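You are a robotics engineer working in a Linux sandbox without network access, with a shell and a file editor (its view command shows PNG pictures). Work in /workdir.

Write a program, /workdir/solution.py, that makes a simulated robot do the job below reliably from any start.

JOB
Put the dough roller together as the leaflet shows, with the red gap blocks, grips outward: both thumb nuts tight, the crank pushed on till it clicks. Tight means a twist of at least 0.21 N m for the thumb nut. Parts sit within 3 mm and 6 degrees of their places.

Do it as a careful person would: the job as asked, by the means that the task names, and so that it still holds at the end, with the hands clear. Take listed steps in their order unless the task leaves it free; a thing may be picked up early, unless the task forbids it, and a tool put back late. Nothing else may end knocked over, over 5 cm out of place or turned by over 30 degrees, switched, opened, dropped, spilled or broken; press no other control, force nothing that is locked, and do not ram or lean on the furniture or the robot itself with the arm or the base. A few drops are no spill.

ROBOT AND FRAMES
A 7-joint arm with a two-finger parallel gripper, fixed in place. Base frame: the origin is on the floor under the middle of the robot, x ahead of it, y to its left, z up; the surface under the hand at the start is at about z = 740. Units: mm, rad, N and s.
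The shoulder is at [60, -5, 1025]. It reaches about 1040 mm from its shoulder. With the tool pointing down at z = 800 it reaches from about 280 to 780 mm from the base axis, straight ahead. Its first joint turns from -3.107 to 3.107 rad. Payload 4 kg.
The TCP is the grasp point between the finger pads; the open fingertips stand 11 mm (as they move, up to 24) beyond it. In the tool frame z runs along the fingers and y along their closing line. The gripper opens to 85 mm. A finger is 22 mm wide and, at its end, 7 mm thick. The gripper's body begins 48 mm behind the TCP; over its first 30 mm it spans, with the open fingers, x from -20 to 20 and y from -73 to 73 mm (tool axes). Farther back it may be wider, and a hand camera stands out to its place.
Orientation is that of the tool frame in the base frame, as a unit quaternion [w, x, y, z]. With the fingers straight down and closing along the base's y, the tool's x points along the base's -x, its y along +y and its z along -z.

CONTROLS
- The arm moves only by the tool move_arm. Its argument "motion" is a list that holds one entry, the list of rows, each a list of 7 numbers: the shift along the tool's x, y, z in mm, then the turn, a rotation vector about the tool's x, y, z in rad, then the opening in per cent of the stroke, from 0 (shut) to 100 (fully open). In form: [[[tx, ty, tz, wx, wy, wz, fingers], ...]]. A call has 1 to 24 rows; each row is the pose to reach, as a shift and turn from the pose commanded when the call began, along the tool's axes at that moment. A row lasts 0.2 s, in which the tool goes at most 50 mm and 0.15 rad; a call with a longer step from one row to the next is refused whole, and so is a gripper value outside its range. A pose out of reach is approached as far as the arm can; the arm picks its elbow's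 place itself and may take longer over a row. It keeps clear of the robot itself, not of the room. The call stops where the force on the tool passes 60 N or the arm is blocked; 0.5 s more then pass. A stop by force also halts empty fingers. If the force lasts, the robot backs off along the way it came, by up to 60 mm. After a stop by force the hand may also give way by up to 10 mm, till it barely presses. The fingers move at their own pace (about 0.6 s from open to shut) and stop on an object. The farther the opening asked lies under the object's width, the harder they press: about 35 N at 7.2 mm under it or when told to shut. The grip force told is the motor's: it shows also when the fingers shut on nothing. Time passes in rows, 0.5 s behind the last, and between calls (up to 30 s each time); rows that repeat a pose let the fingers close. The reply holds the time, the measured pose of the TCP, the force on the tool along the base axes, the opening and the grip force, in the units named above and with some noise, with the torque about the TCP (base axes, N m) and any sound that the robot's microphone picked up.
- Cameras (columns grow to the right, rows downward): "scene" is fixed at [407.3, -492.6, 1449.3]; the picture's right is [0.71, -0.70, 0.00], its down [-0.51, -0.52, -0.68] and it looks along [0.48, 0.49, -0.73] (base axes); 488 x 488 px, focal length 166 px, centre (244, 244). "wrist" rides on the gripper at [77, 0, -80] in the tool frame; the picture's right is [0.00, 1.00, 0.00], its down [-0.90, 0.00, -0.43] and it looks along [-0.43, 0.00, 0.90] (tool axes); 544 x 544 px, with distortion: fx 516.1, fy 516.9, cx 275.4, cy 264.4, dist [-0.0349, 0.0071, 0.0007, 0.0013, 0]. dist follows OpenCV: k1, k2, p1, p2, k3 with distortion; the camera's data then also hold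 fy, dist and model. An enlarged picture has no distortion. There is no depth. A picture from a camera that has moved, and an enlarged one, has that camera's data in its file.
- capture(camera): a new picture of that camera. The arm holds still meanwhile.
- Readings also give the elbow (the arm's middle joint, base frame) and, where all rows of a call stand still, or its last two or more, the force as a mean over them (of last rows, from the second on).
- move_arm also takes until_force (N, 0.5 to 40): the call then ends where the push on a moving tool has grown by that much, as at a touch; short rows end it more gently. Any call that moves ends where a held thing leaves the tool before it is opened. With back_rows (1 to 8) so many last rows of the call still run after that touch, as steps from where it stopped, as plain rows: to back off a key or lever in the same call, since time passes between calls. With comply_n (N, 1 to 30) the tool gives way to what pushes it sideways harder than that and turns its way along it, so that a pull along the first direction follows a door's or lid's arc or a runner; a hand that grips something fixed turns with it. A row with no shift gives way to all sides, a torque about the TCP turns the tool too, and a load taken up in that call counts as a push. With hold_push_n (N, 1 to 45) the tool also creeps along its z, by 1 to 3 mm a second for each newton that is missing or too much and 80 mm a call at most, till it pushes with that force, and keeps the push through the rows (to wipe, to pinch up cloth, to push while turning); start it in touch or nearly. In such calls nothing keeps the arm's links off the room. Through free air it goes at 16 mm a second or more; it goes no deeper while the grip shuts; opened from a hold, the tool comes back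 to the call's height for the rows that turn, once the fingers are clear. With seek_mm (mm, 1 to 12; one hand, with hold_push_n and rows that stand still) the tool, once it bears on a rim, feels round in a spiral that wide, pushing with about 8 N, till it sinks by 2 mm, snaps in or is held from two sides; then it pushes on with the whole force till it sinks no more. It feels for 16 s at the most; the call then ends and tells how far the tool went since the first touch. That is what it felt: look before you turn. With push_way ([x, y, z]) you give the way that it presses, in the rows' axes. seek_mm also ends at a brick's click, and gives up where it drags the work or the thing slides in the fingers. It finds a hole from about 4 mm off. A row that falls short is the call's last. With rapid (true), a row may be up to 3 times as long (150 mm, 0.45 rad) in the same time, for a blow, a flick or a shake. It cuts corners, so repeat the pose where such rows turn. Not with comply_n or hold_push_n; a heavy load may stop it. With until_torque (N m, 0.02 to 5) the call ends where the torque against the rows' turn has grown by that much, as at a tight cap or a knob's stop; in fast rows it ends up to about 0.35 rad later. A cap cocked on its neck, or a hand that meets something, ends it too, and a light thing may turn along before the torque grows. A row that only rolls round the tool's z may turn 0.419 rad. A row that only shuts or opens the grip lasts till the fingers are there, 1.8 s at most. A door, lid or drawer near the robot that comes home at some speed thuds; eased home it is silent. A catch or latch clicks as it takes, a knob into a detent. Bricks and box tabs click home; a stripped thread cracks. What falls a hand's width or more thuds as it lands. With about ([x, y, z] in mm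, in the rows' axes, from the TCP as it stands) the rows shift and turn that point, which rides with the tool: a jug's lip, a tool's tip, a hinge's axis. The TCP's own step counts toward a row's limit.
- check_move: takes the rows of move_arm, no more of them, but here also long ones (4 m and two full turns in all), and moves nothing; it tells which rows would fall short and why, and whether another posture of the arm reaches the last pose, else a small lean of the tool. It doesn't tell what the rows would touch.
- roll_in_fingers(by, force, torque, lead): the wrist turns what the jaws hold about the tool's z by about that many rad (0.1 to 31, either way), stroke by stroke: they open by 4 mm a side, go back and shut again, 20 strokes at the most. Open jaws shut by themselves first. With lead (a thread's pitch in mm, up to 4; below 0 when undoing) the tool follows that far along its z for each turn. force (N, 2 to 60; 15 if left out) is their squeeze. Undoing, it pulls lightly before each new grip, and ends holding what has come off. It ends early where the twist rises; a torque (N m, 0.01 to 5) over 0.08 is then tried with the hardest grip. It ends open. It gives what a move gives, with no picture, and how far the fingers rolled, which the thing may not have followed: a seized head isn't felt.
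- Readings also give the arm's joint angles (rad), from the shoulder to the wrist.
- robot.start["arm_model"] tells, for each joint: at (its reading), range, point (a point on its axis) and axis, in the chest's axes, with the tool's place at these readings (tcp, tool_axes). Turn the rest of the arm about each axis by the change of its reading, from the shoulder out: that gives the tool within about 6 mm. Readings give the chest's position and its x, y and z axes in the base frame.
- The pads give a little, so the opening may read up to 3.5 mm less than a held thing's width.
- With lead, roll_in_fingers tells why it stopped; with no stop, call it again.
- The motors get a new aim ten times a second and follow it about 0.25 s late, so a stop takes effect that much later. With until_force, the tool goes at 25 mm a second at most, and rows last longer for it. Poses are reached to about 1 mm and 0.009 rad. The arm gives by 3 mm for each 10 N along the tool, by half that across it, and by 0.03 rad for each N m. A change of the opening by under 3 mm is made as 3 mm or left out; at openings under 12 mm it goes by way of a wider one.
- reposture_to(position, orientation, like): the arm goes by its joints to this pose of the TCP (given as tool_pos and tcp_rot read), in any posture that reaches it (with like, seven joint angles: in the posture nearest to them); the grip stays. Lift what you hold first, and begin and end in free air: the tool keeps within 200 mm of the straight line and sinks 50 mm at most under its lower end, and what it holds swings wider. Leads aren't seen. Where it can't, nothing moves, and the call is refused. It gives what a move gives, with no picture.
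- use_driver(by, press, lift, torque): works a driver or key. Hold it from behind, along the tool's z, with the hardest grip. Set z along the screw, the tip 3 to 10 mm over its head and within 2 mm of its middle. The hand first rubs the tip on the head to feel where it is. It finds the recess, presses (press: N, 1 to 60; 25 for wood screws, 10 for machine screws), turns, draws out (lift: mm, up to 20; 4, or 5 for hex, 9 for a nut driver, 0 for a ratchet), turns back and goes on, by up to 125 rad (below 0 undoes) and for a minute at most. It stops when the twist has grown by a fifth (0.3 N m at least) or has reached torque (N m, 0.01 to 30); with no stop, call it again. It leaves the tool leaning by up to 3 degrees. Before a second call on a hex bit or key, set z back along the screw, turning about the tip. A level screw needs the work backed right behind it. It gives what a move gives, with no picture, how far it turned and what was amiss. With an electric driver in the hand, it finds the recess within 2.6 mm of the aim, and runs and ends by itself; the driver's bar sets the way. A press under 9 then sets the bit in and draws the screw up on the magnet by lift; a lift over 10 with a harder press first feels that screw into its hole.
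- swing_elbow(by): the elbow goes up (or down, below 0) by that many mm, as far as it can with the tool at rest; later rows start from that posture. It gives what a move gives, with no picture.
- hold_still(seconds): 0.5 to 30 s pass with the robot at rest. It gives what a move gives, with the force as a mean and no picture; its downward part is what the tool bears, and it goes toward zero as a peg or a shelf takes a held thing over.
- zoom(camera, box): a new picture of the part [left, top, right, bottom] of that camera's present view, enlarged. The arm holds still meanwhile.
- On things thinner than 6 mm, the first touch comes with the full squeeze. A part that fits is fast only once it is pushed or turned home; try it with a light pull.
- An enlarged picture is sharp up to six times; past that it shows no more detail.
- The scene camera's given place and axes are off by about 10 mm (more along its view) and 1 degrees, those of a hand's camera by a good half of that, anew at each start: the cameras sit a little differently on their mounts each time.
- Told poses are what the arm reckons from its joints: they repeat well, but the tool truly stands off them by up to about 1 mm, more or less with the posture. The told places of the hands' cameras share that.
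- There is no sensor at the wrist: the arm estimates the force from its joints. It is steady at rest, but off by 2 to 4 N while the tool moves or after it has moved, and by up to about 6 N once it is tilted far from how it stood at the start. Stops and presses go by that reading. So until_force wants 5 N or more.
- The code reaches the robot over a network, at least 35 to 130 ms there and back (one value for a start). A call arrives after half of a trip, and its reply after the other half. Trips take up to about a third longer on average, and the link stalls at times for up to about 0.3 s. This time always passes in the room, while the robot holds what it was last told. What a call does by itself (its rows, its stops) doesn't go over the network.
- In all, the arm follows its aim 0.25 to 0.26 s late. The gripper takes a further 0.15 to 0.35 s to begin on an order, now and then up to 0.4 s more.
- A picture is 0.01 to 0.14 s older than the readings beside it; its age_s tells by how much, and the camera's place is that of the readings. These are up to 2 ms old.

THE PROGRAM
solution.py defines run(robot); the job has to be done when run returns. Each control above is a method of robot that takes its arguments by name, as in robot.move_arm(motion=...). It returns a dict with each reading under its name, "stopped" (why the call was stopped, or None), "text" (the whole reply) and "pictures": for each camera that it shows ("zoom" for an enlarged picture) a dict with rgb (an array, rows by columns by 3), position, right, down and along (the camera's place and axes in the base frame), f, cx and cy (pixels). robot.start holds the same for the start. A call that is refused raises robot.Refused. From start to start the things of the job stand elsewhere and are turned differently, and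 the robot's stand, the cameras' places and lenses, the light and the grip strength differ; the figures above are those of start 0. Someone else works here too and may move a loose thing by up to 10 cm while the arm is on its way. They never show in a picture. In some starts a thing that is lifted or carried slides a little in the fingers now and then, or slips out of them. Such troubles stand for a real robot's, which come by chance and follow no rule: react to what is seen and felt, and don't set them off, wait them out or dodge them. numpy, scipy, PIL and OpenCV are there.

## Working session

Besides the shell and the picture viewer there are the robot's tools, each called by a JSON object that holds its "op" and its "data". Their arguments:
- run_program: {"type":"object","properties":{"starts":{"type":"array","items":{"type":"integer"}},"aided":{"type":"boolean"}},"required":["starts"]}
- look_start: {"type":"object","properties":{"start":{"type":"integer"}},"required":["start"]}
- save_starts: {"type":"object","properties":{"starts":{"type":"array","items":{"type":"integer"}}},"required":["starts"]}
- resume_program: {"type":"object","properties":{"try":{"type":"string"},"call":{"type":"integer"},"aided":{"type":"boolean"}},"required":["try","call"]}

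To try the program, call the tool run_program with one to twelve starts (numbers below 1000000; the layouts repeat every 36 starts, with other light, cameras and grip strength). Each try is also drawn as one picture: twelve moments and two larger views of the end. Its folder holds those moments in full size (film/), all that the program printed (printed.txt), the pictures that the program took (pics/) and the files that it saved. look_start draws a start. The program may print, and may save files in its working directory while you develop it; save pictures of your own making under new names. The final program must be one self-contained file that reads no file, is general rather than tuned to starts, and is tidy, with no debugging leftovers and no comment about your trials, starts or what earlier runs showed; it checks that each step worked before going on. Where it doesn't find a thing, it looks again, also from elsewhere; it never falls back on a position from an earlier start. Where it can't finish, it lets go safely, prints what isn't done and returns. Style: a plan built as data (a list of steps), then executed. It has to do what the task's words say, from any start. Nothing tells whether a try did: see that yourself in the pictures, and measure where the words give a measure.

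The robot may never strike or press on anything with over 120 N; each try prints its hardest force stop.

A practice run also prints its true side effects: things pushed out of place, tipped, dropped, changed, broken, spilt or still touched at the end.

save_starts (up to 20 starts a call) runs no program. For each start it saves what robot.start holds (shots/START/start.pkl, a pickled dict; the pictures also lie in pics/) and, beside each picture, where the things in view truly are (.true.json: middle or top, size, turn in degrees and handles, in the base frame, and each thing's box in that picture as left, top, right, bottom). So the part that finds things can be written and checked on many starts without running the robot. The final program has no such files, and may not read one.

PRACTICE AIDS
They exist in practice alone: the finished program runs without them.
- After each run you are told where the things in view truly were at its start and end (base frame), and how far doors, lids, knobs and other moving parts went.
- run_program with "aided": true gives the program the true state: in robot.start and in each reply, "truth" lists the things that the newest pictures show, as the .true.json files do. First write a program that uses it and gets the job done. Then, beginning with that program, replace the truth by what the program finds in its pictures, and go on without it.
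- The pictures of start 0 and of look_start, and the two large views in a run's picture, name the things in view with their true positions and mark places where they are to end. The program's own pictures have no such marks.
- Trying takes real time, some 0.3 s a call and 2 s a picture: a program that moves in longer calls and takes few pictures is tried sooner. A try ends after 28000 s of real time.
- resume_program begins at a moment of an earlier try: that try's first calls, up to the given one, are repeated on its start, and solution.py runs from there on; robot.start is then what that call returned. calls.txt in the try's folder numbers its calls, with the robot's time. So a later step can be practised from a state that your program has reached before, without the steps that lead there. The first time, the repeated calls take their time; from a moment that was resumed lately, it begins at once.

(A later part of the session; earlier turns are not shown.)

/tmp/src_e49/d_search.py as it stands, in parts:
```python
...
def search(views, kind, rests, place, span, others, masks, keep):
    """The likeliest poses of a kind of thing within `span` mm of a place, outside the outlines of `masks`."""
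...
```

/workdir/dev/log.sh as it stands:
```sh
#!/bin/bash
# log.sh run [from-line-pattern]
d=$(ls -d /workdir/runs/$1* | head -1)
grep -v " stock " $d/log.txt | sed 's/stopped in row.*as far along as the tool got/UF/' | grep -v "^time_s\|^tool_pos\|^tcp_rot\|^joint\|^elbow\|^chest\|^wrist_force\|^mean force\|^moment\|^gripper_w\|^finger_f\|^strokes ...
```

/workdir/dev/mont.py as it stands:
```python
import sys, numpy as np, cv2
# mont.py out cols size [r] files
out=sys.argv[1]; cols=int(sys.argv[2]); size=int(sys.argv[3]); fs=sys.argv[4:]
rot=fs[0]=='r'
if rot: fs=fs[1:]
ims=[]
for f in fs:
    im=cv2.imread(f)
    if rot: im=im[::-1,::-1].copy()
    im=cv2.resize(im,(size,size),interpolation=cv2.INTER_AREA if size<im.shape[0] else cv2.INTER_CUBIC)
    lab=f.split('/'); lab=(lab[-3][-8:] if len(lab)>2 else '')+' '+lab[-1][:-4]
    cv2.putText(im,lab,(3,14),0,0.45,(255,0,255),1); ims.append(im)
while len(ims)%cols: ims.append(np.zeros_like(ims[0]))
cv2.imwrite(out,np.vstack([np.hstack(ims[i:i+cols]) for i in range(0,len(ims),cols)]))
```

{"op": "run_program", "data": {"starts": [194,210,212,208,192,182,200,203,205,211,213,215]}}

```text
start 194: the program ran to its end; ended at 1162 s after 645 calls; force stops 0; side effects: none; picture: runs/035_start194/film.png
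truly, at the start (base frame, mm): dough roller frame middle [547.0, -48.0, 813.0], turned -8.0 degrees; steel roller middle [659.0, -348.0, 768.0], turned -1.0 degrees; wooden roller middle [584.0, -356.0, 768.0], turned -1.0 degrees; feed table middle [480.0, -344.0, 789.0], turned 89.0 degrees; red gap block middle [614.0, 123.0, 764.0], turned -92.0 degrees; red gap block middle [542.0, 292.0, 764.0], turned 80.0 degrees; top bridge middle [468.0, 197.0, 765.0], turned 89.0 degrees; thumb nut middle [775.0, 131.0, 747.0], turned 57.0 degrees; thumb nut middle [670.0, 242.0, 757.0], turned -25.0 degrees; roller crank middle [556.0, 218.0, 761.0], turned 178.0 degrees; dough roller leaflet middle [305.0, -60.0, 873.0], turned 90.0 degrees; roller board middle [565.0, -346.0, 755.0], turned 89.0 degrees
truly, at the end (base frame, mm): dough roller frame middle [547.0, -48.0, 813.0], turned -8.0 degrees; steel roller middle [558.0, -33.0, 800.0], turned -98.0 degrees; wooden roller middle [549.0, -31.0, 840.0], turned 82.0 degrees; feed table middle [541.0, -83.0, 793.0], turned -8.0 degrees; red gap block middle [630.0, -43.0, 820.0], turned -7.0 degrees; red gap block middle [468.0, -19.0, 820.0], turned 172.0 degrees; top bridge middle [549.0, -31.0, 861.0], turned -8.0 degrees; thumb nut middle [621.0, -62.0, 877.0], turned -26.0 degrees; thumb nut middle [478.0, 0.0, 877.0], turned -138.0 degrees; roller crank middle [667.0, -48.0, 781.0], turned 82.0 degrees; roller board middle [564.0, -346.0, 755.0], turned 89.0 degrees; crank board middle [571.0, 214.0, 745.0], turned 88.0 degrees; blue gap block middle [617.0, 244.0, 763.0], turned -92.0 degrees; dough roller leaflet middle [305.0, -60.0, 873.0], turned 90.0 degrees; blue gap block middle [619.0, 301.0,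 763.0], turned 88.0 degrees

start 210: the program ran to its end; ended at 975 s after 488 calls; force stops 0; side effects: none; picture: runs/035_start210/film.png
truly, at the start (base frame, mm): dough roller frame middle [583.0, -16.0, 813.0], turned -83.0 degrees; steel roller middle [664.0, -296.0, 768.0], turned -1.0 degrees; wooden roller middle [589.0, -305.0, 768.0], turned -1.0 degrees; feed table middle [454.0, -332.0, 774.0], turned -19.0 degrees; red gap block middle [656.0, 354.0, 764.0], turned 130.0 degrees; red gap block middle [572.0, 333.0, 764.0], turned 96.0 degrees; top bridge middle [469.0, 255.0, 765.0], turned 91.0 degrees; thumb nut middle [650.0, 183.0, 757.0], turned 25.0 degrees; thumb nut middle [693.0, 293.0, 757.0], turned -119.0 degrees; roller crank middle [551.0, 260.0, 761.0], turned -179.0 degrees; dough roller leaflet middle [309.0, 20.0, 873.0], turned 90.0 degrees; crank board middle [567.0, 257.0, 745.0], turned 91.0 degrees; roller board middle [570.0, -295.0, 755.0], turned 89.0 degrees
truly, at the end (base frame, mm): dough roller frame middle [583.0, -16.0, 813.0], turned -83.0 degrees; steel roller middle [601.0, -23.0, 800.0], turned -173.0 degrees; wooden roller middle [599.0, -14.0, 840.0], turned 7.0 degrees; feed table middle [547.0, -20.0, 793.0], turned -82.0 degrees; red gap block middle [610.0, -95.0, 820.0], turned -83.0 degrees; top bridge middle [600.0, -13.0, 861.0], turned -83.0 degrees; thumb nut middle [590.0, -91.0, 877.0], turned 57.0 degrees; thumb nut middle [610.0, 63.0, 877.0], turned -101.0 degrees; roller crank middle [615.0, -131.0, 781.0], turned -173.0 degrees; roller board middle [570.0, -295.0, 755.0], turned 89.0 degrees; dough roller leaflet middle [309.0, 20.0, 873.0], turned 90.0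 degrees

start 212: the program ran to its end; ended at 1026 s after 542 calls; force stops 0; side effects: none; picture: runs/035_start212/film.png
truly, at the start (base frame, mm): dough roller frame middle [627.0, -88.0, 813.0], turned -150.0 degrees; steel roller middle [714.0, -340.0, 768.0], turned 0.0 degrees; wooden roller middle [639.0, -350.0, 768.0], turned 0.0 degrees; feed table middle [445.0, -355.0, 762.0], turned 54.0 degrees; red gap block middle [574.0, 101.0, 753.0], turned -95.0 degrees; red gap block middle [597.0, 175.0, 764.0], turned 23.0 degrees; top bridge middle [509.0, 342.0, 760.0], turned 6.0 degrees; thumb nut middle [817.0, 165.0, 747.0], turned -14.0 degrees; thumb nut middle [750.0, 115.0, 752.0], turned 18.0 degrees; roller crank middle [596.0, 245.0, 761.0], turned 178.0 degrees; dough roller leaflet middle [355.0, -60.0, 873.0], turned 90.0 degrees; crank board middle [612.0, 241.0, 745.0], turned 88.0 degrees; blue gap block middle [658.0, 271.0, 763.0], turned -92.0 degrees; blue gap block middle [660.0, 328.0, 763.0], turned 88.0 degrees
truly, at the end (base frame, mm): dough roller frame middle [627.0, -88.0, 813.0], turned -150.0 degrees; steel roller middle [628.0, -107.0, 800.0], turned 120.0 degrees; wooden roller middle [636.0, -103.0, 840.0], turned 120.0 degrees; feed table middle [609.0, -57.0, 793.0], turned -150.0 degrees; red gap block middle [565.0, -144.0, 820.0], turned -149.0 degrees; top bridge middle [635.0, -103.0, 861.0], turned 31.0 degrees; thumb nut middle [711.0, -82.0, 877.0], turned -77.0 degrees; thumb nut middle [561.0, -124.0, 877.0], turned -9.0 degrees; roller crank middle [533.0, -162.0, 781.0], turned 120.0 degrees; roller board middle [620.0, -340.0, 755.0], turned 90.0 degrees; dough roller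 leaflet middle [355.0, -60.0, 873.0], turned 90.0 degrees

start 208: the program ran to its end; ended at 981 s after 532 calls; force stops 0; side effects: none; picture: runs/035_start208/film.png
truly, at the start (base frame, mm): dough roller frame middle [542.0, -80.0, 813.0], turned 76.0 degrees; steel roller middle [664.0, -386.0, 768.0], turned 1.0 degrees; wooden roller middle [589.0, -398.0, 768.0], turned 1.0 degrees; feed table middle [431.0, -463.0, 764.0], turned 55.0 degrees; red gap block middle [686.0, 234.0, 764.0], turned 159.0 degrees; red gap block middle [446.0, 132.0, 764.0], turned -83.0 degrees; top bridge middle [425.0, 275.0, 760.0], turned 119.0 degrees; thumb nut middle [690.0, 66.0, 757.0], turned 80.0 degrees; thumb nut middle [646.0, 117.0, 757.0], turned -102.0 degrees; roller crank middle [550.0, 193.0, 761.0], turned 176.0 degrees; crank board middle [565.0, 188.0, 745.0], turned 86.0 degrees; blue gap block middle [612.0, 216.0, 763.0], turned -94.0 degrees; blue gap block middle [616.0, 274.0, 763.0], turned 86.0 degrees; dough roller leaflet middle [299.0, -115.0, 873.0], turned 89.0 degrees
truly, at the end (base frame, mm): dough roller frame middle [542.0, -80.0, 813.0], turned 76.0 degrees; steel roller middle [528.0, -66.0, 800.0], turned -14.0 degrees; wooden roller middle [526.0, -76.0, 840.0], turned 166.0 degrees; feed table middle [576.0, -88.0, 793.0], turned 76.0 degrees; red gap block middle [505.0, -155.0, 820.0], turned -104.0 degrees; top bridge middle [525.0, -76.0, 861.0], turned 76.0 degrees; thumb nut middle [563.0, -8.0, 877.0], turned 100.0 degrees; thumb nut middle [487.0, -143.0, 877.0], turned -80.0 degrees; roller crank middle [554.0, 41.0, 781.0], turned -23.0 degrees; crank board middle [565.0, 188.0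, 745.0], turned 86.0 degrees; blue gap block middle [612.0, 216.0, 763.0], turned -94.0 degrees; blue gap block middle [616.0, 274.0, 763.0], turned 86.0 degrees; dough roller leaflet middle [299.0, -115.0, 873.0], turned 89.0 degrees

start 192: the program ran to its end; ended at 1006 s after 544 calls; force stops 0; side effects: none; picture: runs/035_start192/film.png
truly, at the start (base frame, mm): dough roller frame middle [687.0, -74.0, 813.0], turned -86.0 degrees; steel roller middle [715.0, -397.0, 768.0], turned -2.0 degrees; wooden roller middle [640.0, -404.0, 768.0], turned -2.0 degrees; feed table middle [513.0, -449.0, 775.0], turned -149.0 degrees; red gap block middle [586.0, 273.0, 764.0], turned 105.0 degrees; red gap block middle [592.0, 114.0, 764.0], turned 35.0 degrees; top bridge middle [522.0, 180.0, 765.0], turned 90.0 degrees; thumb nut middle [808.0, 94.0, 747.0], turned 64.0 degrees; thumb nut middle [713.0, 214.0, 757.0], turned -129.0 degrees; roller crank middle [604.0, 183.0, 761.0], turned 180.0 degrees; dough roller leaflet middle [355.0, -110.0, 873.0], turned 90.0 degrees; crank board middle [620.0, 180.0, 745.0], turned 90.0 degrees
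truly, at the end (base frame, mm): dough roller frame middle [687.0, -74.0, 813.0], turned -86.0 degrees; steel roller middle [705.0, -82.0, 800.0], turned -176.0 degrees; wooden roller middle [703.0, -72.0, 840.0], turned 4.0 degrees; feed table middle [651.0, -76.0, 793.0], turned -86.0 degrees; red gap block middle [710.0, -154.0, 820.0], turned -86.0 degrees; top bridge middle [705.0, -73.0, 861.0], turned -86.0 degrees; thumb nut middle [689.0, -149.0, 877.0], turned 15.0 degrees; roller crank middle [710.0, -191.0, 782.0], turned -176.0 degrees; roller board middle [621.0, -393.0, 755.0], turned 88.0 degrees; dough roller leaflet middle [355.0, -110.0, 873.0], turned 90.0 degrees; crank board middle [620.0, 180.0, 745.0], turned 90.0 degrees

start 182: the program ran to its end; ended at 972 s after 532 calls; force stops 0; side effects: none; picture: runs/035_start182/film.png
truly, at the start (base frame, mm): dough roller frame middle [538.0, -65.0, 813.0], turned -64.0 degrees; steel roller middle [664.0, -387.0, 768.0], turned 0.0 degrees; wooden roller middle [589.0, -397.0, 768.0], turned 0.0 degrees; feed table middle [470.0, -425.0, 789.0], turned -170.0 degrees; red gap block middle [489.0, 244.0, 764.0], turned -111.0 degrees; red gap block middle [573.0, 257.0, 764.0], turned 79.0 degrees; top bridge middle [404.0, 223.0, 755.0], turned 88.0 degrees; thumb nut middle [651.0, 87.0, 757.0], turned -91.0 degrees; thumb nut middle [708.0, 42.0, 747.0], turned 173.0 degrees; roller crank middle [554.0, 183.0, 761.0], turned -180.0 degrees; dough roller leaflet middle [298.0, -119.0, 873.0], turned 90.0 degrees; roller board middle [570.0, -387.0, 755.0], turned 90.0 degrees
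truly, at the end (base frame, mm): dough roller frame middle [538.0, -65.0, 813.0], turned -64.0 degrees; steel roller middle [559.0, -65.0, 800.0], turned -154.0 degrees; wooden roller middle [554.0, -57.0, 840.0], turned 26.0 degrees; feed table middle [507.0, -80.0, 793.0], turned -64.0 degrees; red gap block middle [590.0, -130.0, 820.0], turned -64.0 degrees; top bridge middle [555.0, -58.0, 861.0], turned -64.0 degrees; thumb nut middle [569.0, -133.0, 877.0], turned -82.0 degrees; thumb nut middle [539.0, 19.0, 877.0], turned -109.0 degrees; roller crank middle [607.0, -163.0, 781.0], turned -155.0 degrees; roller board middle [566.0, -387.0, 755.0], turned 90.0 degrees; dough roller leaflet middle [298.0, -119.0, 873.0], turned 90.0 degrees

start 200: the program ran to its end; ended at 955 s after 520 calls; force stops 0; side effects: none; picture: runs/035_start200/film.png
truly, at the start (base frame, mm): dough roller frame middle [640.0, 5.0, 813.0], turned 84.0 degrees; steel roller middle [658.0, -306.0, 768.0], turned 0.0 degrees; wooden roller middle [583.0, -316.0, 768.0], turned 0.0 degrees; feed table middle [424.0, -319.0, 765.0], turned 164.0 degrees; red gap block middle [571.0, 178.0, 764.0], turned -37.0 degrees; red gap block middle [540.0, 382.0, 764.0], turned -171.0 degrees; top bridge middle [472.0, 280.0, 765.0], turned 90.0 degrees; thumb nut middle [755.0, 120.0, 747.0], turned -128.0 degrees; thumb nut middle [630.0, 172.0, 757.0], turned 7.0 degrees; roller crank middle [555.0, 283.0, 761.0], turned 180.0 degrees; crank board middle [570.0, 280.0, 745.0], turned 90.0 degrees; blue gap block middle [615.0, 311.0, 763.0], turned -90.0 degrees; blue gap block middle [615.0, 369.0, 763.0], turned 90.0 degrees; dough roller leaflet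 middle [304.0, 15.0, 873.0], turned 92.0 degrees
truly, at the end (base frame, mm): dough roller frame middle [640.0, 5.0, 813.0], turned 84.0 degrees; steel roller middle [624.0, 16.0, 800.0], turned -6.0 degrees; wooden roller middle [623.0, 6.0, 840.0], turned 174.0 degrees; feed table middle [675.0, 1.0, 793.0], turned 83.0 degrees; red gap block middle [632.0, 87.0, 820.0], turned 84.0 degrees; top bridge middle [623.0, 7.0, 861.0], turned 84.0 degrees; thumb nut middle [651.0, 79.0, 877.0], turned -164.0 degrees; thumb nut middle [595.0, -66.0, 877.0], turned 2.0 degrees; roller crank middle [636.0, 125.0, 781.0], turned -7.0 degrees; blue gap block middle [615.0, 311.0, 763.0], turned -90.0 degrees; crank board middle [570.0, 280.0, 745.0], turned 90.0 degrees; dough roller leaflet middle [304.0, 15.0, 873.0], turned 92.0 degrees

start 203: the program ran to its end; ended at 937 s after 492 calls; force stops 0; side effects: none; picture: runs/035_start203/film.png
truly, at the start (base frame, mm): dough roller frame middle [574.0, -123.0, 813.0], turned -113.0 degrees; steel roller middle [713.0, -417.0, 768.0], turned 5.0 degrees; wooden roller middle [639.0, -433.0, 768.0], turned 5.0 degrees; feed table middle [541.0, -455.0, 789.0], turned 170.0 degrees; red gap block middle [594.0, 91.0, 764.0], turned 10.0 degrees; red gap block middle [709.0, 280.0, 764.0], turned -97.0 degrees; top bridge middle [522.0, 180.0, 765.0], turned 90.0 degrees; thumb nut middle [805.0, 24.0, 747.0], turned 98.0 degrees; thumb nut middle [687.0, 70.0, 757.0], turned -73.0 degrees; roller crank middle [605.0, 183.0, 761.0], turned 180.0 degrees; dough roller leaflet middle [355.0, -110.0, 873.0], turned 90.0 degrees; crank board middle [620.0, 180.0, 745.0], turned 90.0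 degrees; blue gap block middle [665.0, 211.0, 763.0], turned -90.0 degrees; blue gap block middle [665.0, 269.0, 763.0], turned 90.0 degrees
truly, at the end (base frame, mm): dough roller frame middle [574.0, -123.0, 813.0], turned -113.0 degrees; steel roller middle [587.0, -139.0, 800.0], turned 157.0 degrees; wooden roller middle [591.0, -130.0, 840.0], turned 157.0 degrees; feed table middle [541.0, -109.0, 793.0], turned -113.0 degrees; red gap block middle [558.0, -206.0, 820.0], turned -113.0 degrees; top bridge middle [591.0, -131.0, 861.0], turned 67.0 degrees; thumb nut middle [638.0, -69.0, 877.0], turned 112.0 degrees; thumb nut middle [542.0, -191.0, 877.0], turned -87.0 degrees; roller crank middle [544.0, -240.0, 781.0], turned 156.0 degrees; roller board middle [619.0, -425.0, 755.0], turned 95.0 degrees; dough roller leaflet middle [355.0, -110.0, 873.0], turned 90.0 degrees

start 205: the program ran to its end; ended at 1018 s after 570 calls; force stops 0; side effects: none; picture: runs/035_start205/film.png
truly, at the start (base frame, mm): dough roller frame middle [671.0, -56.0, 813.0], turned -103.0 degrees; steel roller middle [713.0, -359.0, 768.0], turned 4.0 degrees; wooden roller middle [639.0, -374.0, 768.0], turned 4.0 degrees; feed table middle [534.0, -404.0, 789.0], turned 12.0 degrees; red gap block middle [499.0, 85.0, 750.0], turned 155.0 degrees; red gap block middle [659.0, 135.0, 764.0], turned -123.0 degrees; top bridge middle [476.0, 256.0, 760.0], turned 54.0 degrees; thumb nut middle [681.0, 185.0, 757.0], turned 80.0 degrees; roller crank middle [604.0, 233.0, 761.0], turned 180.0 degrees; dough roller leaflet middle [355.0, -60.0, 873.0], turned 90.0 degrees; roller board middle [619.0, -365.0, 755.0], turned 94.0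 degrees
truly, at the end (base frame, mm): dough roller frame middle [671.0, -56.0, 813.0], turned -103.0 degrees; steel roller middle [686.0, -69.0, 800.0], turned 167.0 degrees; wooden roller middle [689.0, -59.0, 840.0], turned 167.0 degrees; feed table middle [637.0, -48.0, 793.0], turned 77.0 degrees; red gap block middle [670.0, -139.0, 820.0], turned -103.0 degrees; top bridge middle [688.0, -60.0, 861.0], turned 77.0 degrees; thumb nut middle [652.0, -129.0, 877.0], turned 15.0 degrees; roller crank middle [662.0, -176.0, 781.0], turned 167.0 degrees; dough roller leaflet middle [355.0, -60.0, 873.0], turned 90.0 degrees; roller board middle [619.0, -365.0, 755.0], turned 94.0 degrees

start 211: the program ran to its end; ended at 1372 s after 812 calls; force stops 0; side effects: none; picture: runs/035_start211/film.png
truly, at the start (base frame, mm): dough roller frame middle [662.0, -58.0, 813.0], turned -85.0 degrees; steel roller middle [714.0, -340.0, 768.0], turned 0.0 degrees; wooden roller middle [639.0, -350.0, 768.0], turned 0.0 degrees; feed table middle [523.0, -253.0, 775.0], turned 109.0 degrees; red gap block middle [575.0, 94.0, 750.0], turned -105.0 degrees; red gap block middle [665.0, 210.0, 764.0], turned 90.0 degrees; top bridge middle [522.0, 230.0, 765.0], turned 90.0 degrees; thumb nut middle [749.0, 235.0, 757.0], turned 74.0 degrees; roller crank middle [605.0, 233.0, 761.0], turned 180.0 degrees; dough roller leaflet middle [351.0, -90.0, 873.0], turned 89.0 degrees; roller board middle [620.0, -340.0, 755.0], turned 90.0 degrees
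truly, at the end (base frame, mm): dough roller frame middle [661.0, -58.0, 813.0], turned -85.0 degrees; steel roller middle [680.0, -66.0, 800.0], turned -175.0 degrees; wooden roller middle [678.0, -56.0, 840.0], turned 5.0 degrees; feed table middle [626.0, -60.0, 793.0], turned -85.0 degrees; red gap block middle [686.0, -138.0, 820.0], turned -85.0 degrees; top bridge middle [679.0, -56.0, 861.0], turned -85.0 degrees; thumb nut middle [693.0, 20.0, 877.0], turned 54.0 degrees; thumb nut middle [665.0, -133.0, 877.0], turned -51.0 degrees; roller crank middle [689.0, -175.0, 781.0], turned -176.0 degrees; roller board middle [619.0, -340.0, 755.0], turned 90.0 degrees; dough roller leaflet middle [351.0, -90.0, 873.0], turned 89.0 degrees

start 213: the program ran to its end; ended at 944 s after 481 calls; force stops 0; side effects: none; picture: runs/035_start213/film.png
truly, at the start (base frame, mm): dough roller frame middle [585.0, -99.0, 813.0], turned -166.0 degrees; steel roller middle [660.0, -380.0, 768.0], turned 3.0 degrees; wooden roller middle [585.0, -394.0, 768.0], turned 3.0 degrees; feed table middle [442.0, -290.0, 762.0], turned 88.0 degrees; red gap block middle [559.0, 56.0, 764.0], turned -142.0 degrees; red gap block middle [540.0, 273.0, 764.0], turned 151.0 degrees; top bridge middle [462.0, 170.0, 765.0], turned 91.0 degrees; roller crank middle [545.0, 175.0, 761.0], turned -179.0 degrees; dough roller leaflet middle [304.0, -205.0, 873.0], turned 89.0 degrees; roller board middle [566.0, -385.0, 755.0], turned 93.0 degrees
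truly, at the end (base frame, mm): dough roller frame middle [585.0, -99.0, 813.0], turned -166.0 degrees; steel roller middle [580.0, -118.0, 800.0], turned 104.0 degrees; wooden roller middle [590.0, -117.0, 840.0], turned 104.0 degrees; feed table middle [577.0, -65.0, 793.0], turned -166.0 degrees; red gap block middle [510.0, -136.0, 820.0], turned -166.0 degrees; top bridge middle [590.0, -117.0, 861.0], turned 14.0 degrees; thumb nut middle [512.0, -115.0, 877.0], turned 0.0 degrees; roller crank middle [474.0, -145.0, 781.0], turned 68.0 degrees; dough roller leaflet middle [303.0, -205.0, 873.0], turned 89.0 degrees; roller board middle [566.0, -385.0, 755.0], turned 93.0 degrees

start 215: the program ran to its end; ended at 1443 s after 778 calls; force stops 0; side effects: none; picture: runs/035_start215/film.png
truly, at the start (base frame, mm): dough roller frame middle [581.0, -74.0, 813.0], turned -87.0 degrees; steel roller middle [714.0, -340.0, 768.0], turned 0.0 degrees; wooden roller middle [639.0, -350.0, 768.0], turned 0.0 degrees; feed table middle [443.0, -419.0, 762.0], turned 126.0 degrees; red gap block middle [670.0, 164.0, 764.0], turned -173.0 degrees; red gap block middle [576.0, 78.0, 750.0], turned 171.0 degrees; top bridge middle [522.0, 230.0, 765.0], turned 90.0 degrees; thumb nut middle [770.0, 124.0, 752.0], turned 88.0 degrees; thumb nut middle [771.0, 180.0, 749.0], turned 112.0 degrees; roller crank middle [605.0, 233.0, 761.0], turned 180.0 degrees; dough roller leaflet middle [362.0, -76.0, 873.0], turned 91.0 degrees; roller board middle [620.0, -340.0, 755.0], turned 90.0 degrees
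truly, at the end (base frame, mm): dough roller frame middle [582.0, -74.0, 813.0], turned -87.0 degrees; steel roller middle [599.0, -83.0, 800.0], turned 3.0 degrees; wooden roller middle [600.0, -72.0, 840.0], turned 3.0 degrees; feed table middle [443.0, -419.0, 762.0], turned 126.0 degrees; red gap block middle [603.0, -154.0, 820.0], turned -87.0 degrees; top bridge middle [600.0, -74.0, 861.0], turned -87.0 degrees; thumb nut middle [583.0, -148.0, 877.0], turned 54.0 degrees; roller crank middle [605.0, 233.0, 761.0], turned 180.0 degrees; dough roller leaflet middle [362.0, -76.0, 873.0], turned 91.0 degrees; roller board middle [620.0, -340.0, 755.0], turned 90.0 degrees; crank board middle [620.0, 230.0, 745.0], turned 90.0 degrees
Stopped: stopped in row 6: the held thing left the tool. Not done: thumb nut tight on its stud, crank side; thumb nut tight on its stud, other side; feed table into its sockets; crank pushed on till it clicks; crank's handle straight down.
```

```bash
cd /workdir && for r in runs/035_*; do echo "== $r leant: $(grep -c 'leant on\|was blocked' $r/replies.txt)"; grep -h "TROUBLE\|SLID\|caught\|CRASH\|REFUSED\|SOUND" $r/log.txt | cut -c1-170; done
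```

```text
== runs/035_start182 leant: 0
 220   282s c55 TROUBLE the wooden roller didn't come along <590.4 -397.8 809.2 yaw-89 tilt170>
 429   854s c73 caught? [0.9 0.9 0.4]
 461   888s c75 TROUBLE the crank didn't come along <534.2 186.7 797.0 yaw90 tilt179>
 504   936s c79 SOUND ['heard: snap']
== runs/035_start192 leant: 0
 472   917s c77 caught? [1.8 0.3 0.3]
 513   963s c81 SOUND ['heard: snap']
== runs/035_start194 leant: 0
 414   858s c83 caught? [0.3 2.4 0.3]
 449   894s c86 TROUBLE stopped in row 5: the held thing left the tool <593.2 142.4 809.8 yaw54 tilt172>
 528  1004s c123 TROUBLE stopped in row 1: the held thing left the tool <562.8 93.0 830.1 yaw63 tilt171>
 610  1112s c156 in hand 0.76 [0.1 -0.1 0.7 | 0.5 1.4 -0.4] or 0.77 SLID [0.7 -0.2 0.7 | 0.0 4.0 -0.0]
 614  1117s c156 SOUND ['heard: snap']
== runs/035_start200 leant: 0
 470   906s c88 caught? [0.4 1.7 0.5]
 509   945s c90 SOUND ['heard: snap']
== runs/035_start203 leant: 0
 415   847s c68 caught? [1.1 1.5 0.0]
 466   904s c72 SOUND ['heard: snap']
== runs/035_start205 leant: 0
 178   233s c53 in hand 0.87 [-0.6 -0.6 -0.2 | -0.1 0.2 0.0] or 0.90 SLID [-2.0 -0.5 -0.1 | -0.1 2.8 0.2]
 510   955s c79 caught? [0.4 1.8 0.5]
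 557  1006s c82 SOUND ['heard: snap']
== runs/035_start208 leant: 0
 461   902s c82 caught? [0.2 1.5 0.1]
 504   946s c85 SOUND ['heard: snap']
== runs/035_start210 leant: 0
 414   885s c107 caught? [1.9 0.3 0.1]
 460   937s c110 SOUND ['heard: snap']
== runs/035_start211 leant: 0
  92   147s c52 TROUBLE stopped in row 1: the held thing left the tool <676.5 -55.9 933.3 yaw94 tilt170>
 163   230s c61 TROUBLE the red block is no longer where it was <379.8 290.3 803.4 yaw121 tilt110>
 262   353s c80 SOUND ['heard: thud']
 262   353s c80 TROUBLE stopped in row 7: the held thing left the tool <492.2 111.3 871.4 yaw16 tilt136>
 589   926s c114 TROUBLE stopped in row 5: the held thing left the tool <723.0 141.4 826.2 yaw18 tilt177>
 730  1263s c129 caught? [0.5 0.9 0.4]
 781  1331s c133 SOUND ['heard: snap']
== runs/035_start212 leant: 0
 130   185s c55 in hand 0.97 [-0.1 0.1 -0.2 | -0.3 -0.3 -0.4] or 0.97 SLID [0.1 0.1 -0.1 | -0.2 2.2 -0.3]
 477   952s c82 caught? [1.2 2.1 0.6]
 528  1012s c86 SOUND ['heard: snap']
== runs/035_start213 leant: 0
 183   242s c63 in hand 0.77 [-0.4 -0.3 -0.6 | -0.3 -0.3 0.2] or 0.78 SLID [-1.7 -0.3 0.5 | -0.3 -1.6 0.2]
 419   874s c80 caught? [2.2 0.3 0.0]
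 467   929s c84 SOUND ['heard: snap']
== runs/035_start215 leant: 0
 383   476s c66 TROUBLE stopped in row 4: the held thing left the tool <704.3 159.7 813.0 yaw33 tilt164>
 437   538s c73 TROUBLE stopped in row 5: the held thing left the tool <694.6 73.0 870.3 yaw-60 tilt148>
 527   636s c81 in hand 0.77 [-0.9 -0.9 -0.6 | 0.1 0.8 0.1] or 0.78 SLID [-1.7 -0.9 -0.3 | 0.1 2.4 0.1]
 568   693s c83 TROUBLE stopped in row 6: the held thing left the tool <434.2 308.5 799.9 yaw106 tilt132>
```

```bash
cd /workdir && W=190 dev/log.sh 035_start215 | awk '/STEP thumb nut/{f=1} f' | head -120
```

```text
 362   454s c64 STEP thumb nut tight on its stud, crank side 
 369   460s c65 inspect thumb nut 0.80 <764.9 123.8 745.5 yaw95 tilt40>
 372   460s c66 plan thumb nut site 2 width 29.50 cost 11.00 9.14 8.25 lean 10.98 40.00 roll 7.85 103.18 early 2 open 47.50 47.50 tries 0 8 chain 2
 375   464s c66 before grasp 0.72 [-0.1 -0.0 0.1 | 0.0 -0.1 -0.0]
 379   472s c66 gripped 29.20 34.30 [0.7 -0.4 -2.8] [0.4 -0.7 -0.6 | -0.1 -0.0 0.1]
 380   473s c66 lifted 29.20 [0.3 -0.7 -2.8]
 383   476s c66 TROUBLE stopped in row 4: the held thing left the tool <704.3 159.7 813.0 yaw33 tilt164>
 393   488s c69 inspect thumb nut 0.48 <725.0 148.1 748.3 yaw3 tilt44>
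 419   509s c73 plan thumb nut site 1 width 29.50 cost 17.00 12.15 2.37 lean 39.65 0.11 roll -78.44 29.03 early 0 open 47.50 47.50 tries 0 8 chain 1
 429   526s c73 before grasp 0.33 [0.1 -0.0 -0.1 | 0.0 0.0 0.0]
 433   533s c73 gripped 29.20 34.20 [0.9 -1.1 -3.5] [-0.5 -0.0 0.3 | -0.1 -0.3 -0.1]
 434   535s c73 lifted 29.20 [2.1 0.5 -2.3]
 437   538s c73 TROUBLE stopped in row 5: the held thing left the tool <694.6 73.0 870.3 yaw-60 tilt148>
 448   550s c76 inspect thumb nut 0.34 <710.5 64.9 753.6 yaw100 tilt91>
 490   589s c79 find again thumb nut 0.76 <722.7 67.3 754.8 yaw164 tilt179>
 501   604s c80 inspect thumb nut 0.76 <722.8 67.4 755.7 yaw118 tilt179>
 504   604s c81 plan thumb nut site 7 width 29.50 cost 17.00 16.40 8.36 lean 49.62 40.00 roll -89.72 93.67 early 2 open 47.50 47.50 tries 0 22 chain 3
 510   614s c81 before grasp 0.77 [0.0 0.4 -0.1 | 0.1 -0.0 -0.0]
 514   621s c81 gripped 29.20 34.50 [0.3 0.6 0.4] [-0.7 0.1 0.1 | -0.1 -0.0 0.2]
 515   622s c81 lifted 29.20 [1.0 0.6 -2.4]
 527   636s c81 in hand 0.77 [-0.9 -0.9 -0.6 | 0.1 0.8 0.1] or 0.78 SLID [-1.7 -0.9 -0.3 | 0.1 2.4 0.1]
 528   639s c81 fed in -1.32 [0.8 -0.9 -2.9] UF
 536   650s c81 twisted [-19.4 11.6 -23.7 97.6 13.7 27.6 75.8]
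 537   655s c81 reposture 45 [-1.5 10.1 -1.6 98.4 0.7 26.5 -0.6]
 546   664s c82 inspect thumb nut 0.85 <431.5 333.6 755.6 yaw-57 tilt90>
 549   664s c83 plan thumb nut site 13 width 29.50 cost 11.00 11.87 7.51 lean 49.72 40.00 roll 138.41 -55.31 early 2 open 47.50 47.50 tries 0 8 chain 2
 560   682s c83 before grasp 0.81 [0.8 -0.4 -0.4 | 0.1 0.2 -0.1]
 564   688s c83 gripped 29.60 34.70 [3.0 2.1 -2.8] [0.5 -0.4 -1.2 | -0.2 -0.1 -0.1]
 565   690s c83 lifted 29.60 [2.2 2.2 -3.1]
 568   693s c83 TROUBLE stopped in row 6: the held thing left the tool <434.2 308.5 799.9 yaw106 tilt132>
 580   706s c84 inspect thumb nut 0.82 <442.0 295.0 736.0 yaw-27 tilt0>
 610   732s c88 plan thumb nut site 1 width 29.50 cost 11.00 7.72 2.36 lean 1.12 0.11 roll 14.53 28.73 early 0 open 47.50 47.50 tries 0 2 chain 1
 615   742s c88 before grasp 0.75 [-0.1 -0.1 0.1 | 0.0 -0.0 0.0]
 619   750s c88 gripped 29.90 35.10 [0.7 -0.3 -1.9] [-0.3 0.5 -0.6 | 0.0 0.3 -0.4]
 620   751s c88 lifted 29.90 [0.9 -0.5 -2.1]
 628   760s c88 in hand 0.85 [0.0 0.1 -0.0 | 0.0 0.2 -0.0] or 0.85
 628   760s c88 frame 0.59 [-0.6 0.2 -0.0 | 0.0 -0.0 -0.1]
 630   763s c88 fed in -2.62 [2.7 3.2 -1.8] None
 631   826s c88 rolled -0.22 0.32 time_s: 826.2
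fingers rolled: 16.406
 632   898s c89 rolled -0.32 0.58 time_s: 898.4
fingers rolled: 15.708
 633   956s c89 rolled 4.97 0.89 time_s: 956.4
fingers rolled: 9.425
stopped: the grip shut on nothing
 634  1018s c89 rolled 6.08 1.38 time_s: 1017.8
fingers rolled: 15.708
 645  1030s c89 frame 0.67 [1.0 -0.2 -0.5 | -0.0 -0.0 0.1]
 645  1030s c89 at seat? thumb nut 0.75 -3.46 0.75
 658  1045s c89 frame 0.68 [-0.1 -0.0 -0.0 | -0.0 0.0 -0.0]
 658  1045s c89 at seat? thumb nut 0.76 -3.87 0.68
 662  1049s c90 before grasp 0.78 [-0.3 -0.1 0.1 | 0.0 -0.1 -0.0]
 666  1056s c90 gripped 29.90 34.70 [2.3 0.1 -1.5] [0.0 0.7 -0.1 | -0.2 -0.4 0.0]
 667  1057s c90 fed in -2.97 [2.7 0.4 -2.1] None
 670  1124s c90 rolled 0.11 0.26 time_s: 1123.6
fingers rolled: 17.104
 683  1139s c91 frame 0.63 [0.4 0.2 0.3 | 0.0 0.0 0.1]
 683  1139s c91 at seat? thumb nut 0.61 -3.15 0.98
 693  1150s c91 frame 0.63 [-0.3 -0.4 0.4 | 0.0 -0.0 -0.1]
 693  1150s c91 at seat? thumb nut 0.69 -4.45 0.92
 698  1157s c92 before grasp 0.71 [-0.1 0.0 0.1 | -0.0 -0.0 -0.0]
 702  1164s c92 gripped 29.20 35.30 [0.8 0.3 -1.2] [-0.4 -0.2 -0.3 | 0.2 0.1 0.4]
 703  1164s c92 fed in -2.36 [0.0 -0.3 -1.8] None
 704  1228s c92 rolled -0.17 1.09 time_s: 1227.8
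fingers rolled: 16.406
 715  1240s c92 frame 0.65 [0.0 0.1 -0.4 | -0.0 0.0 0.0]
 715  1240s c93 at seat? thumb nut 0.77 -3.24 0.91
 727  1253s c93 frame 0.66 [-0.1 -0.0 -0.0 | 0.0 0.0 0.0]
 727  1253s c93 at seat? thumb nut 0.74 -3.61 0.74
 732  1259s c94 before grasp 0.73 [-0.1 0.2 0.0 | -0.1 -0.0 -0.0]
 736  1266s c94 gripped 29.90 34.80 [1.9 1.3 -0.1] [-0.1 0.1 0.3 | 0.1 0.1 -0.2]
 737  1267s c94 fed in -2.81 [1.1 1.2 -0.9] None
 738  1332s c94 rolled -1.50 0.81 time_s: 1331.6
fingers rolled: 16.406
 752  1347s c94 frame 0.68 [0.3 0.3 -0.4 | -0.0 0.0 0.1]
 752  1347s c94 at seat? thumb nut 0.66 -3.23 0.93
 763  1358s c95 frame 0.68 [-0.1 -0.4 0.4 | 0.0 0.0 -0.1]
 763  1358s c95 at seat? thumb nut 0.78 -4.22 0.66
 769  1366s c96 before grasp 0.64 [-0.2 0.1 0.1 | -0.1 -0.1 -0.0]
 773  1373s c96 gripped 29.60 34.70 [3.7 1.1 -0.2] [-0.3 0.1 -0.4 | 0.2 0.1 0.0]
 774  1373s c96 fed in -3.22 [1.9 0.3 -0.3] None
 775  1438s c96 rolled -0.73 0.57 time_s: 1438.4
fingers rolled: 16.406
```

```bash
cd /workdir && ls runs/035_start215/ov*.jpg | tr '\n' ' ' | sed 's#runs/035_start215/##g'; grep -h "fed in" runs/035_start2{03,05,08}/log.txt | head -0; echo; for r in runs/03[015]_*; do awk '/STEP thumb nut/{f=1} /STEP feed/{f=0} f && /fed in/{printf "%s(%s) ", $6, ($NF=="None"?"None":"UF")}' $r/log.txt; done
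```

```text
ov0063.jpg ov0068.jpg ov0076.jpg ov0092.jpg ov0100.jpg ov0104.jpg ov0107.jpg ov0113.jpg ov0125.jpg ov0139.jpg ov0146.jpg ov0150.jpg ov0162.jpg ov0177.jpg ov0185.jpg ov0189.jpg ov0195.jpg ov0211.jpg ov0220.jpg ov0226.jpg ov0230.jpg ov0234.jpg ov0240.jpg ov0255.jpg ov0264.jpg ov0271.jpg ov0275.jpg ov0281.jpg ov0288.jpg ov0300.jpg ov0308.jpg ov0313.jpg ov0317.jpg ov0322.jpg ov0331.jpg ov0349.jpg ov0357.jpg ov0362.jpg ov0365.jpg ov0369.jpg ov0375.jpg ov0389.jpg ov0393.jpg ov0429.jpg ov0495.jpg ov0501.jpg ov0510.jpg ov0527.jpg ov0541.jpg ov0546.jpg ov0560.jpg ov0575.jpg ov0580.jpg ov0615.jpg ov0628.jpg ov0641.jpg ov0645.jpg ov0651.jpg ov0658.jpg ov0662.jpg ov0678.jpg ov0683.jpg ov0688.jpg ov0693.jpg ov0698.jpg ov0711.jpg ov0715.jpg ov0720.jpg ov0727.jpg ov0732.jpg ov0748.jpg ov0752.jpg ov0757.jpg ov0763.jpg ov0769.jpg 
7.64(UF) 8.06(UF) 7.53(UF) 7.34(UF) 6.76(UF) 6.12(UF) 7.74(UF) 7.64(UF) 8.96(UF) 8.27(UF) 7.94(UF) 8.08(UF) 7.26(UF) 6.72(UF) 8.15(UF) 8.61(UF) 8.00(UF) 8.39(UF) 7.77(UF) 8.33(UF) 6.29(UF) 7.08(UF) 7.95(UF) -0.87(UF) 7.90(UF) -1.51(UF) 7.82(UF) 7.86(UF) 7.99(UF) 8.37(UF) 6.59(UF) 8.23(UF) 7.21(UF) 7.08(UF) 7.81(UF) -2.13(UF) 8.30(UF) 7.39(UF) 8.22(UF) 7.38(UF) 8.17(UF) 8.06(UF) 7.56(UF) -1.99(UF) 8.39(UF) -1.54(UF) 14.79(UF) 16.79(UF) 16.66(UF) 16.29(UF) 8.28(UF) 8.78(UF) 14.53(UF) 7.35(UF) -2.54(UF) 8.50(UF) -1.76(UF) 7.66(UF) 6.03(UF) 7.00(UF) -1.55(UF) 8.05(UF) 8.09(UF) 7.42(UF) 7.29(UF) 8.11(UF) 7.77(UF) 7.18(UF) 7.79(UF) 7.83(UF) -1.98(UF) 8.05(UF) 8.17(UF) 14.69(UF) 14.29(UF) 15.74(UF) 6.91(UF) 7.00(UF) 8.69(UF) 7.11(UF) 7.82(UF) -2.12(UF) 8.20(UF) -0.91(UF) 7.73(UF) 8.61(UF) 8.34(UF) -1.32(UF) -2.62(None) -2.97(None) -2.36(None) -2.81(None) -3.22(None) 
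```

```bash
cd /workdir/runs/035_start215 && python ../../dev/mont.py /tmp/m.png 3 500 ov0575.jpg ov0580.jpg ov0615.jpg ov0628.jpg ov0641.jpg ov0658.jpg
```

```text
(no output)
```

View /tmp/m.png

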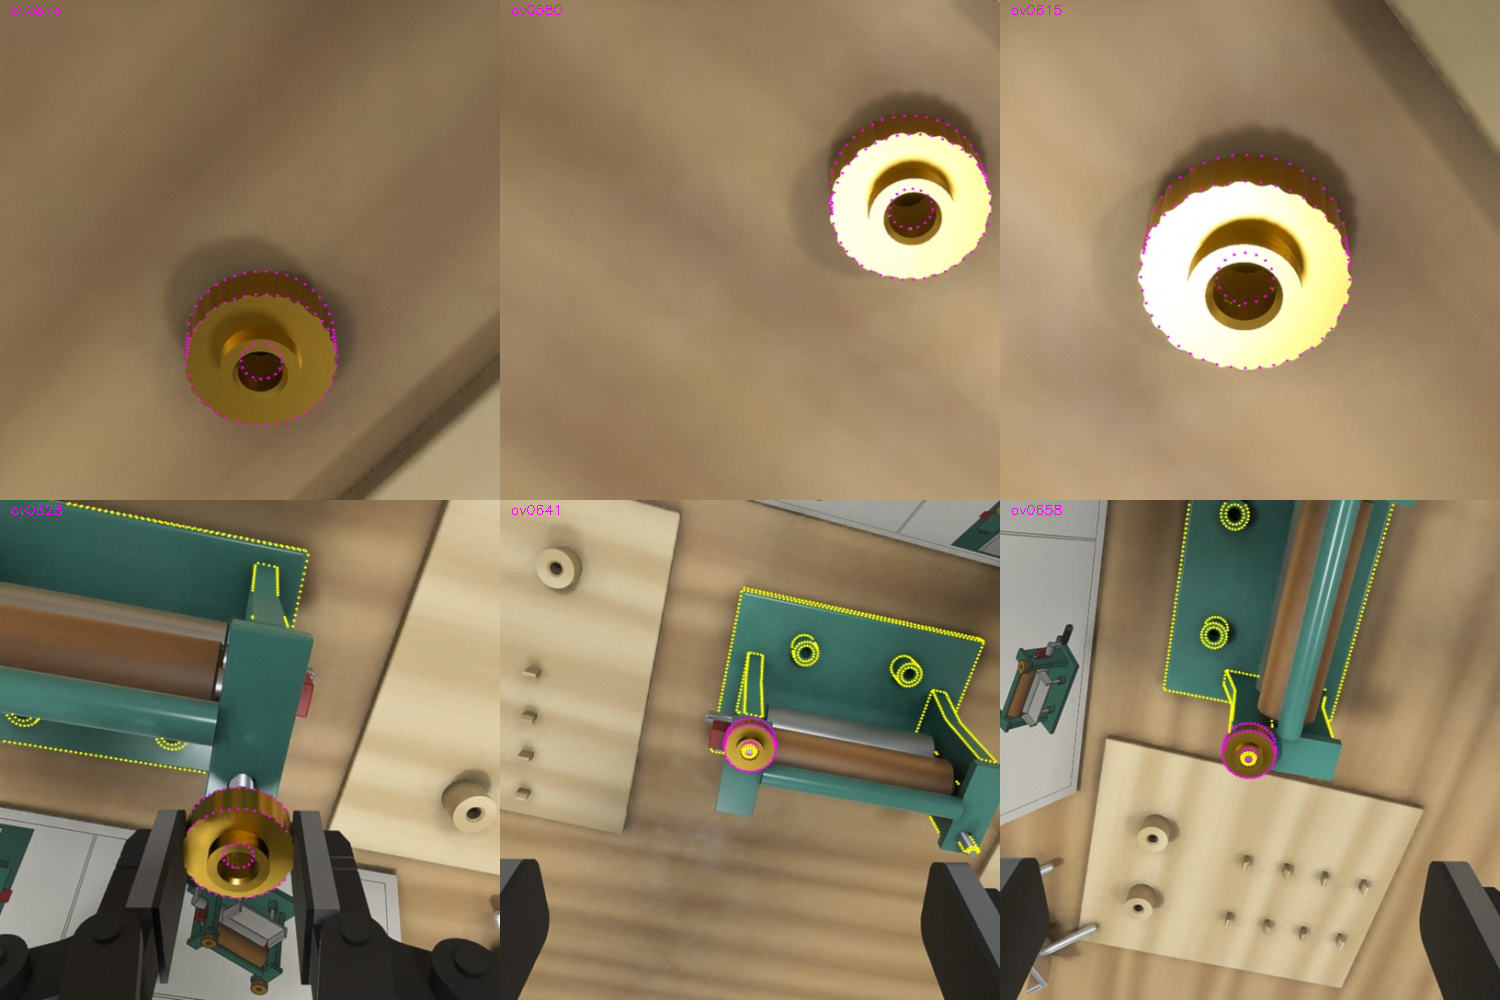

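```bash
cd /workdir && cat > dev/t80.py <<'EOF'
import glob,re,collections
st=collections.defaultdict(lambda:[0,0,[]]); perrun=collections.Counter(); runs=0
for f in sorted(glob.glob('/workdir/runs/0*/log.txt')):
    run=f.split('/')[-2]
    if int(run[:3]) not in (20,21,22,23,24,28,30,31,35): continue
    runs+=1; cur=None
    for l in open(f):
        m=re.search(r' plan ([a-z ]+) site (\d+) width ([\d.]+) cost ([-\d.]+) .* lean ([\d.]+) ([\d.]+)',l)
        if m: cur=(m[1],float(m[3]),round(float(m[4])) if m[1]=='thumb nut' else 0); got=False
        if ' gripped ' in l and cur and not got: st[cur][0]+=1; got=True
        if 'TROUBLE' in l and cur and ('held thing left' in l or "come along" in l or 'slipped out' in l):
            st[cur][1]+=1; st[cur][2].append(run[1:3]+'/'+run[9:]); perrun[run]+=1; cur=None
for k in sorted(st): print(k,st[k][0],st[k][1],' '.join(st[k][2]))
print(runs,collections.Counter(perrun.values()))
EOF
python dev/t80.py; ls runs/*/views.pkl | wc -l; sed -n 1,40p dev/plan.py
```

```text
('bridge', 13.8, 0) 81 3 24/93 30/110 31/174
('bridge', 64.0, 0) 1 0 
('crank', 21.4, 0) 91 9 20/38 23/90 24/92 28/115 28/115 28/120 35/182 35/194 35/194
('feed table', 4.6, 0) 115 10 21/80 22/80 24/92 28/114 28/114 28/115 30/112 30/118 31/172 31/174
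('feed table', 8.0, 0) 7 0 
('red block', 14.0, 0) 136 5 23/90 30/110 30/131 31/131 35/211
('red block', 16.9, 0) 4 0 
('red block', 19.8, 0) 1 0 
('red block', 27.9, 0) 7 0 
('red block', 32.0, 0) 73 2 20/36 28/115
('steel roller', 36.0, 0) 90 6 22/80 23/91 28/107 30/112 31/171 35/211
('thumb nut', 29.5, 0) 138 7 20/38 23/89 24/89 30/110 30/112 31/131 31/177
('thumb nut', 29.5, 11) 27 3 21/80 35/215 35/215
('thumb nut', 29.5, 16) 8 0 
('thumb nut', 29.5, 17) 11 1 35/215
('thumb nut', 29.5, 32) 14 2 28/115 35/211
('thumb nut', 29.5, 48) 1 0 
('thumb nut', 29.5, 52) 1 0 
('wooden roller', 36.0, 0) 92 4 23/92 30/114 31/171 35/182
86 Counter({1: 13, 2: 11, 3: 4, 5: 1})
100
import sys; sys.path.insert(0,'/workdir/dev')
from data import *
G=src(); globals().update(G)
def bench_of(f):
    s=pickle.load(open(f,'rb')); b=Bench([0,0,3000])
    b.set_top(np.unpackbits(s['top'])[:GRID[...,0].size].reshape(GRID.shape[:2])>0)
    for n,T,seat in [(n.replace("bosses","cradles"),T,q) for n,T,q in s["things"]]:
        t=Thing(KINDS[n],T); t.seat=seat; b.things.append(t)
    return b
def worker(b):
    w=Fitter.__new__(Fitter); w.bench=b; w.load=None; return w
```

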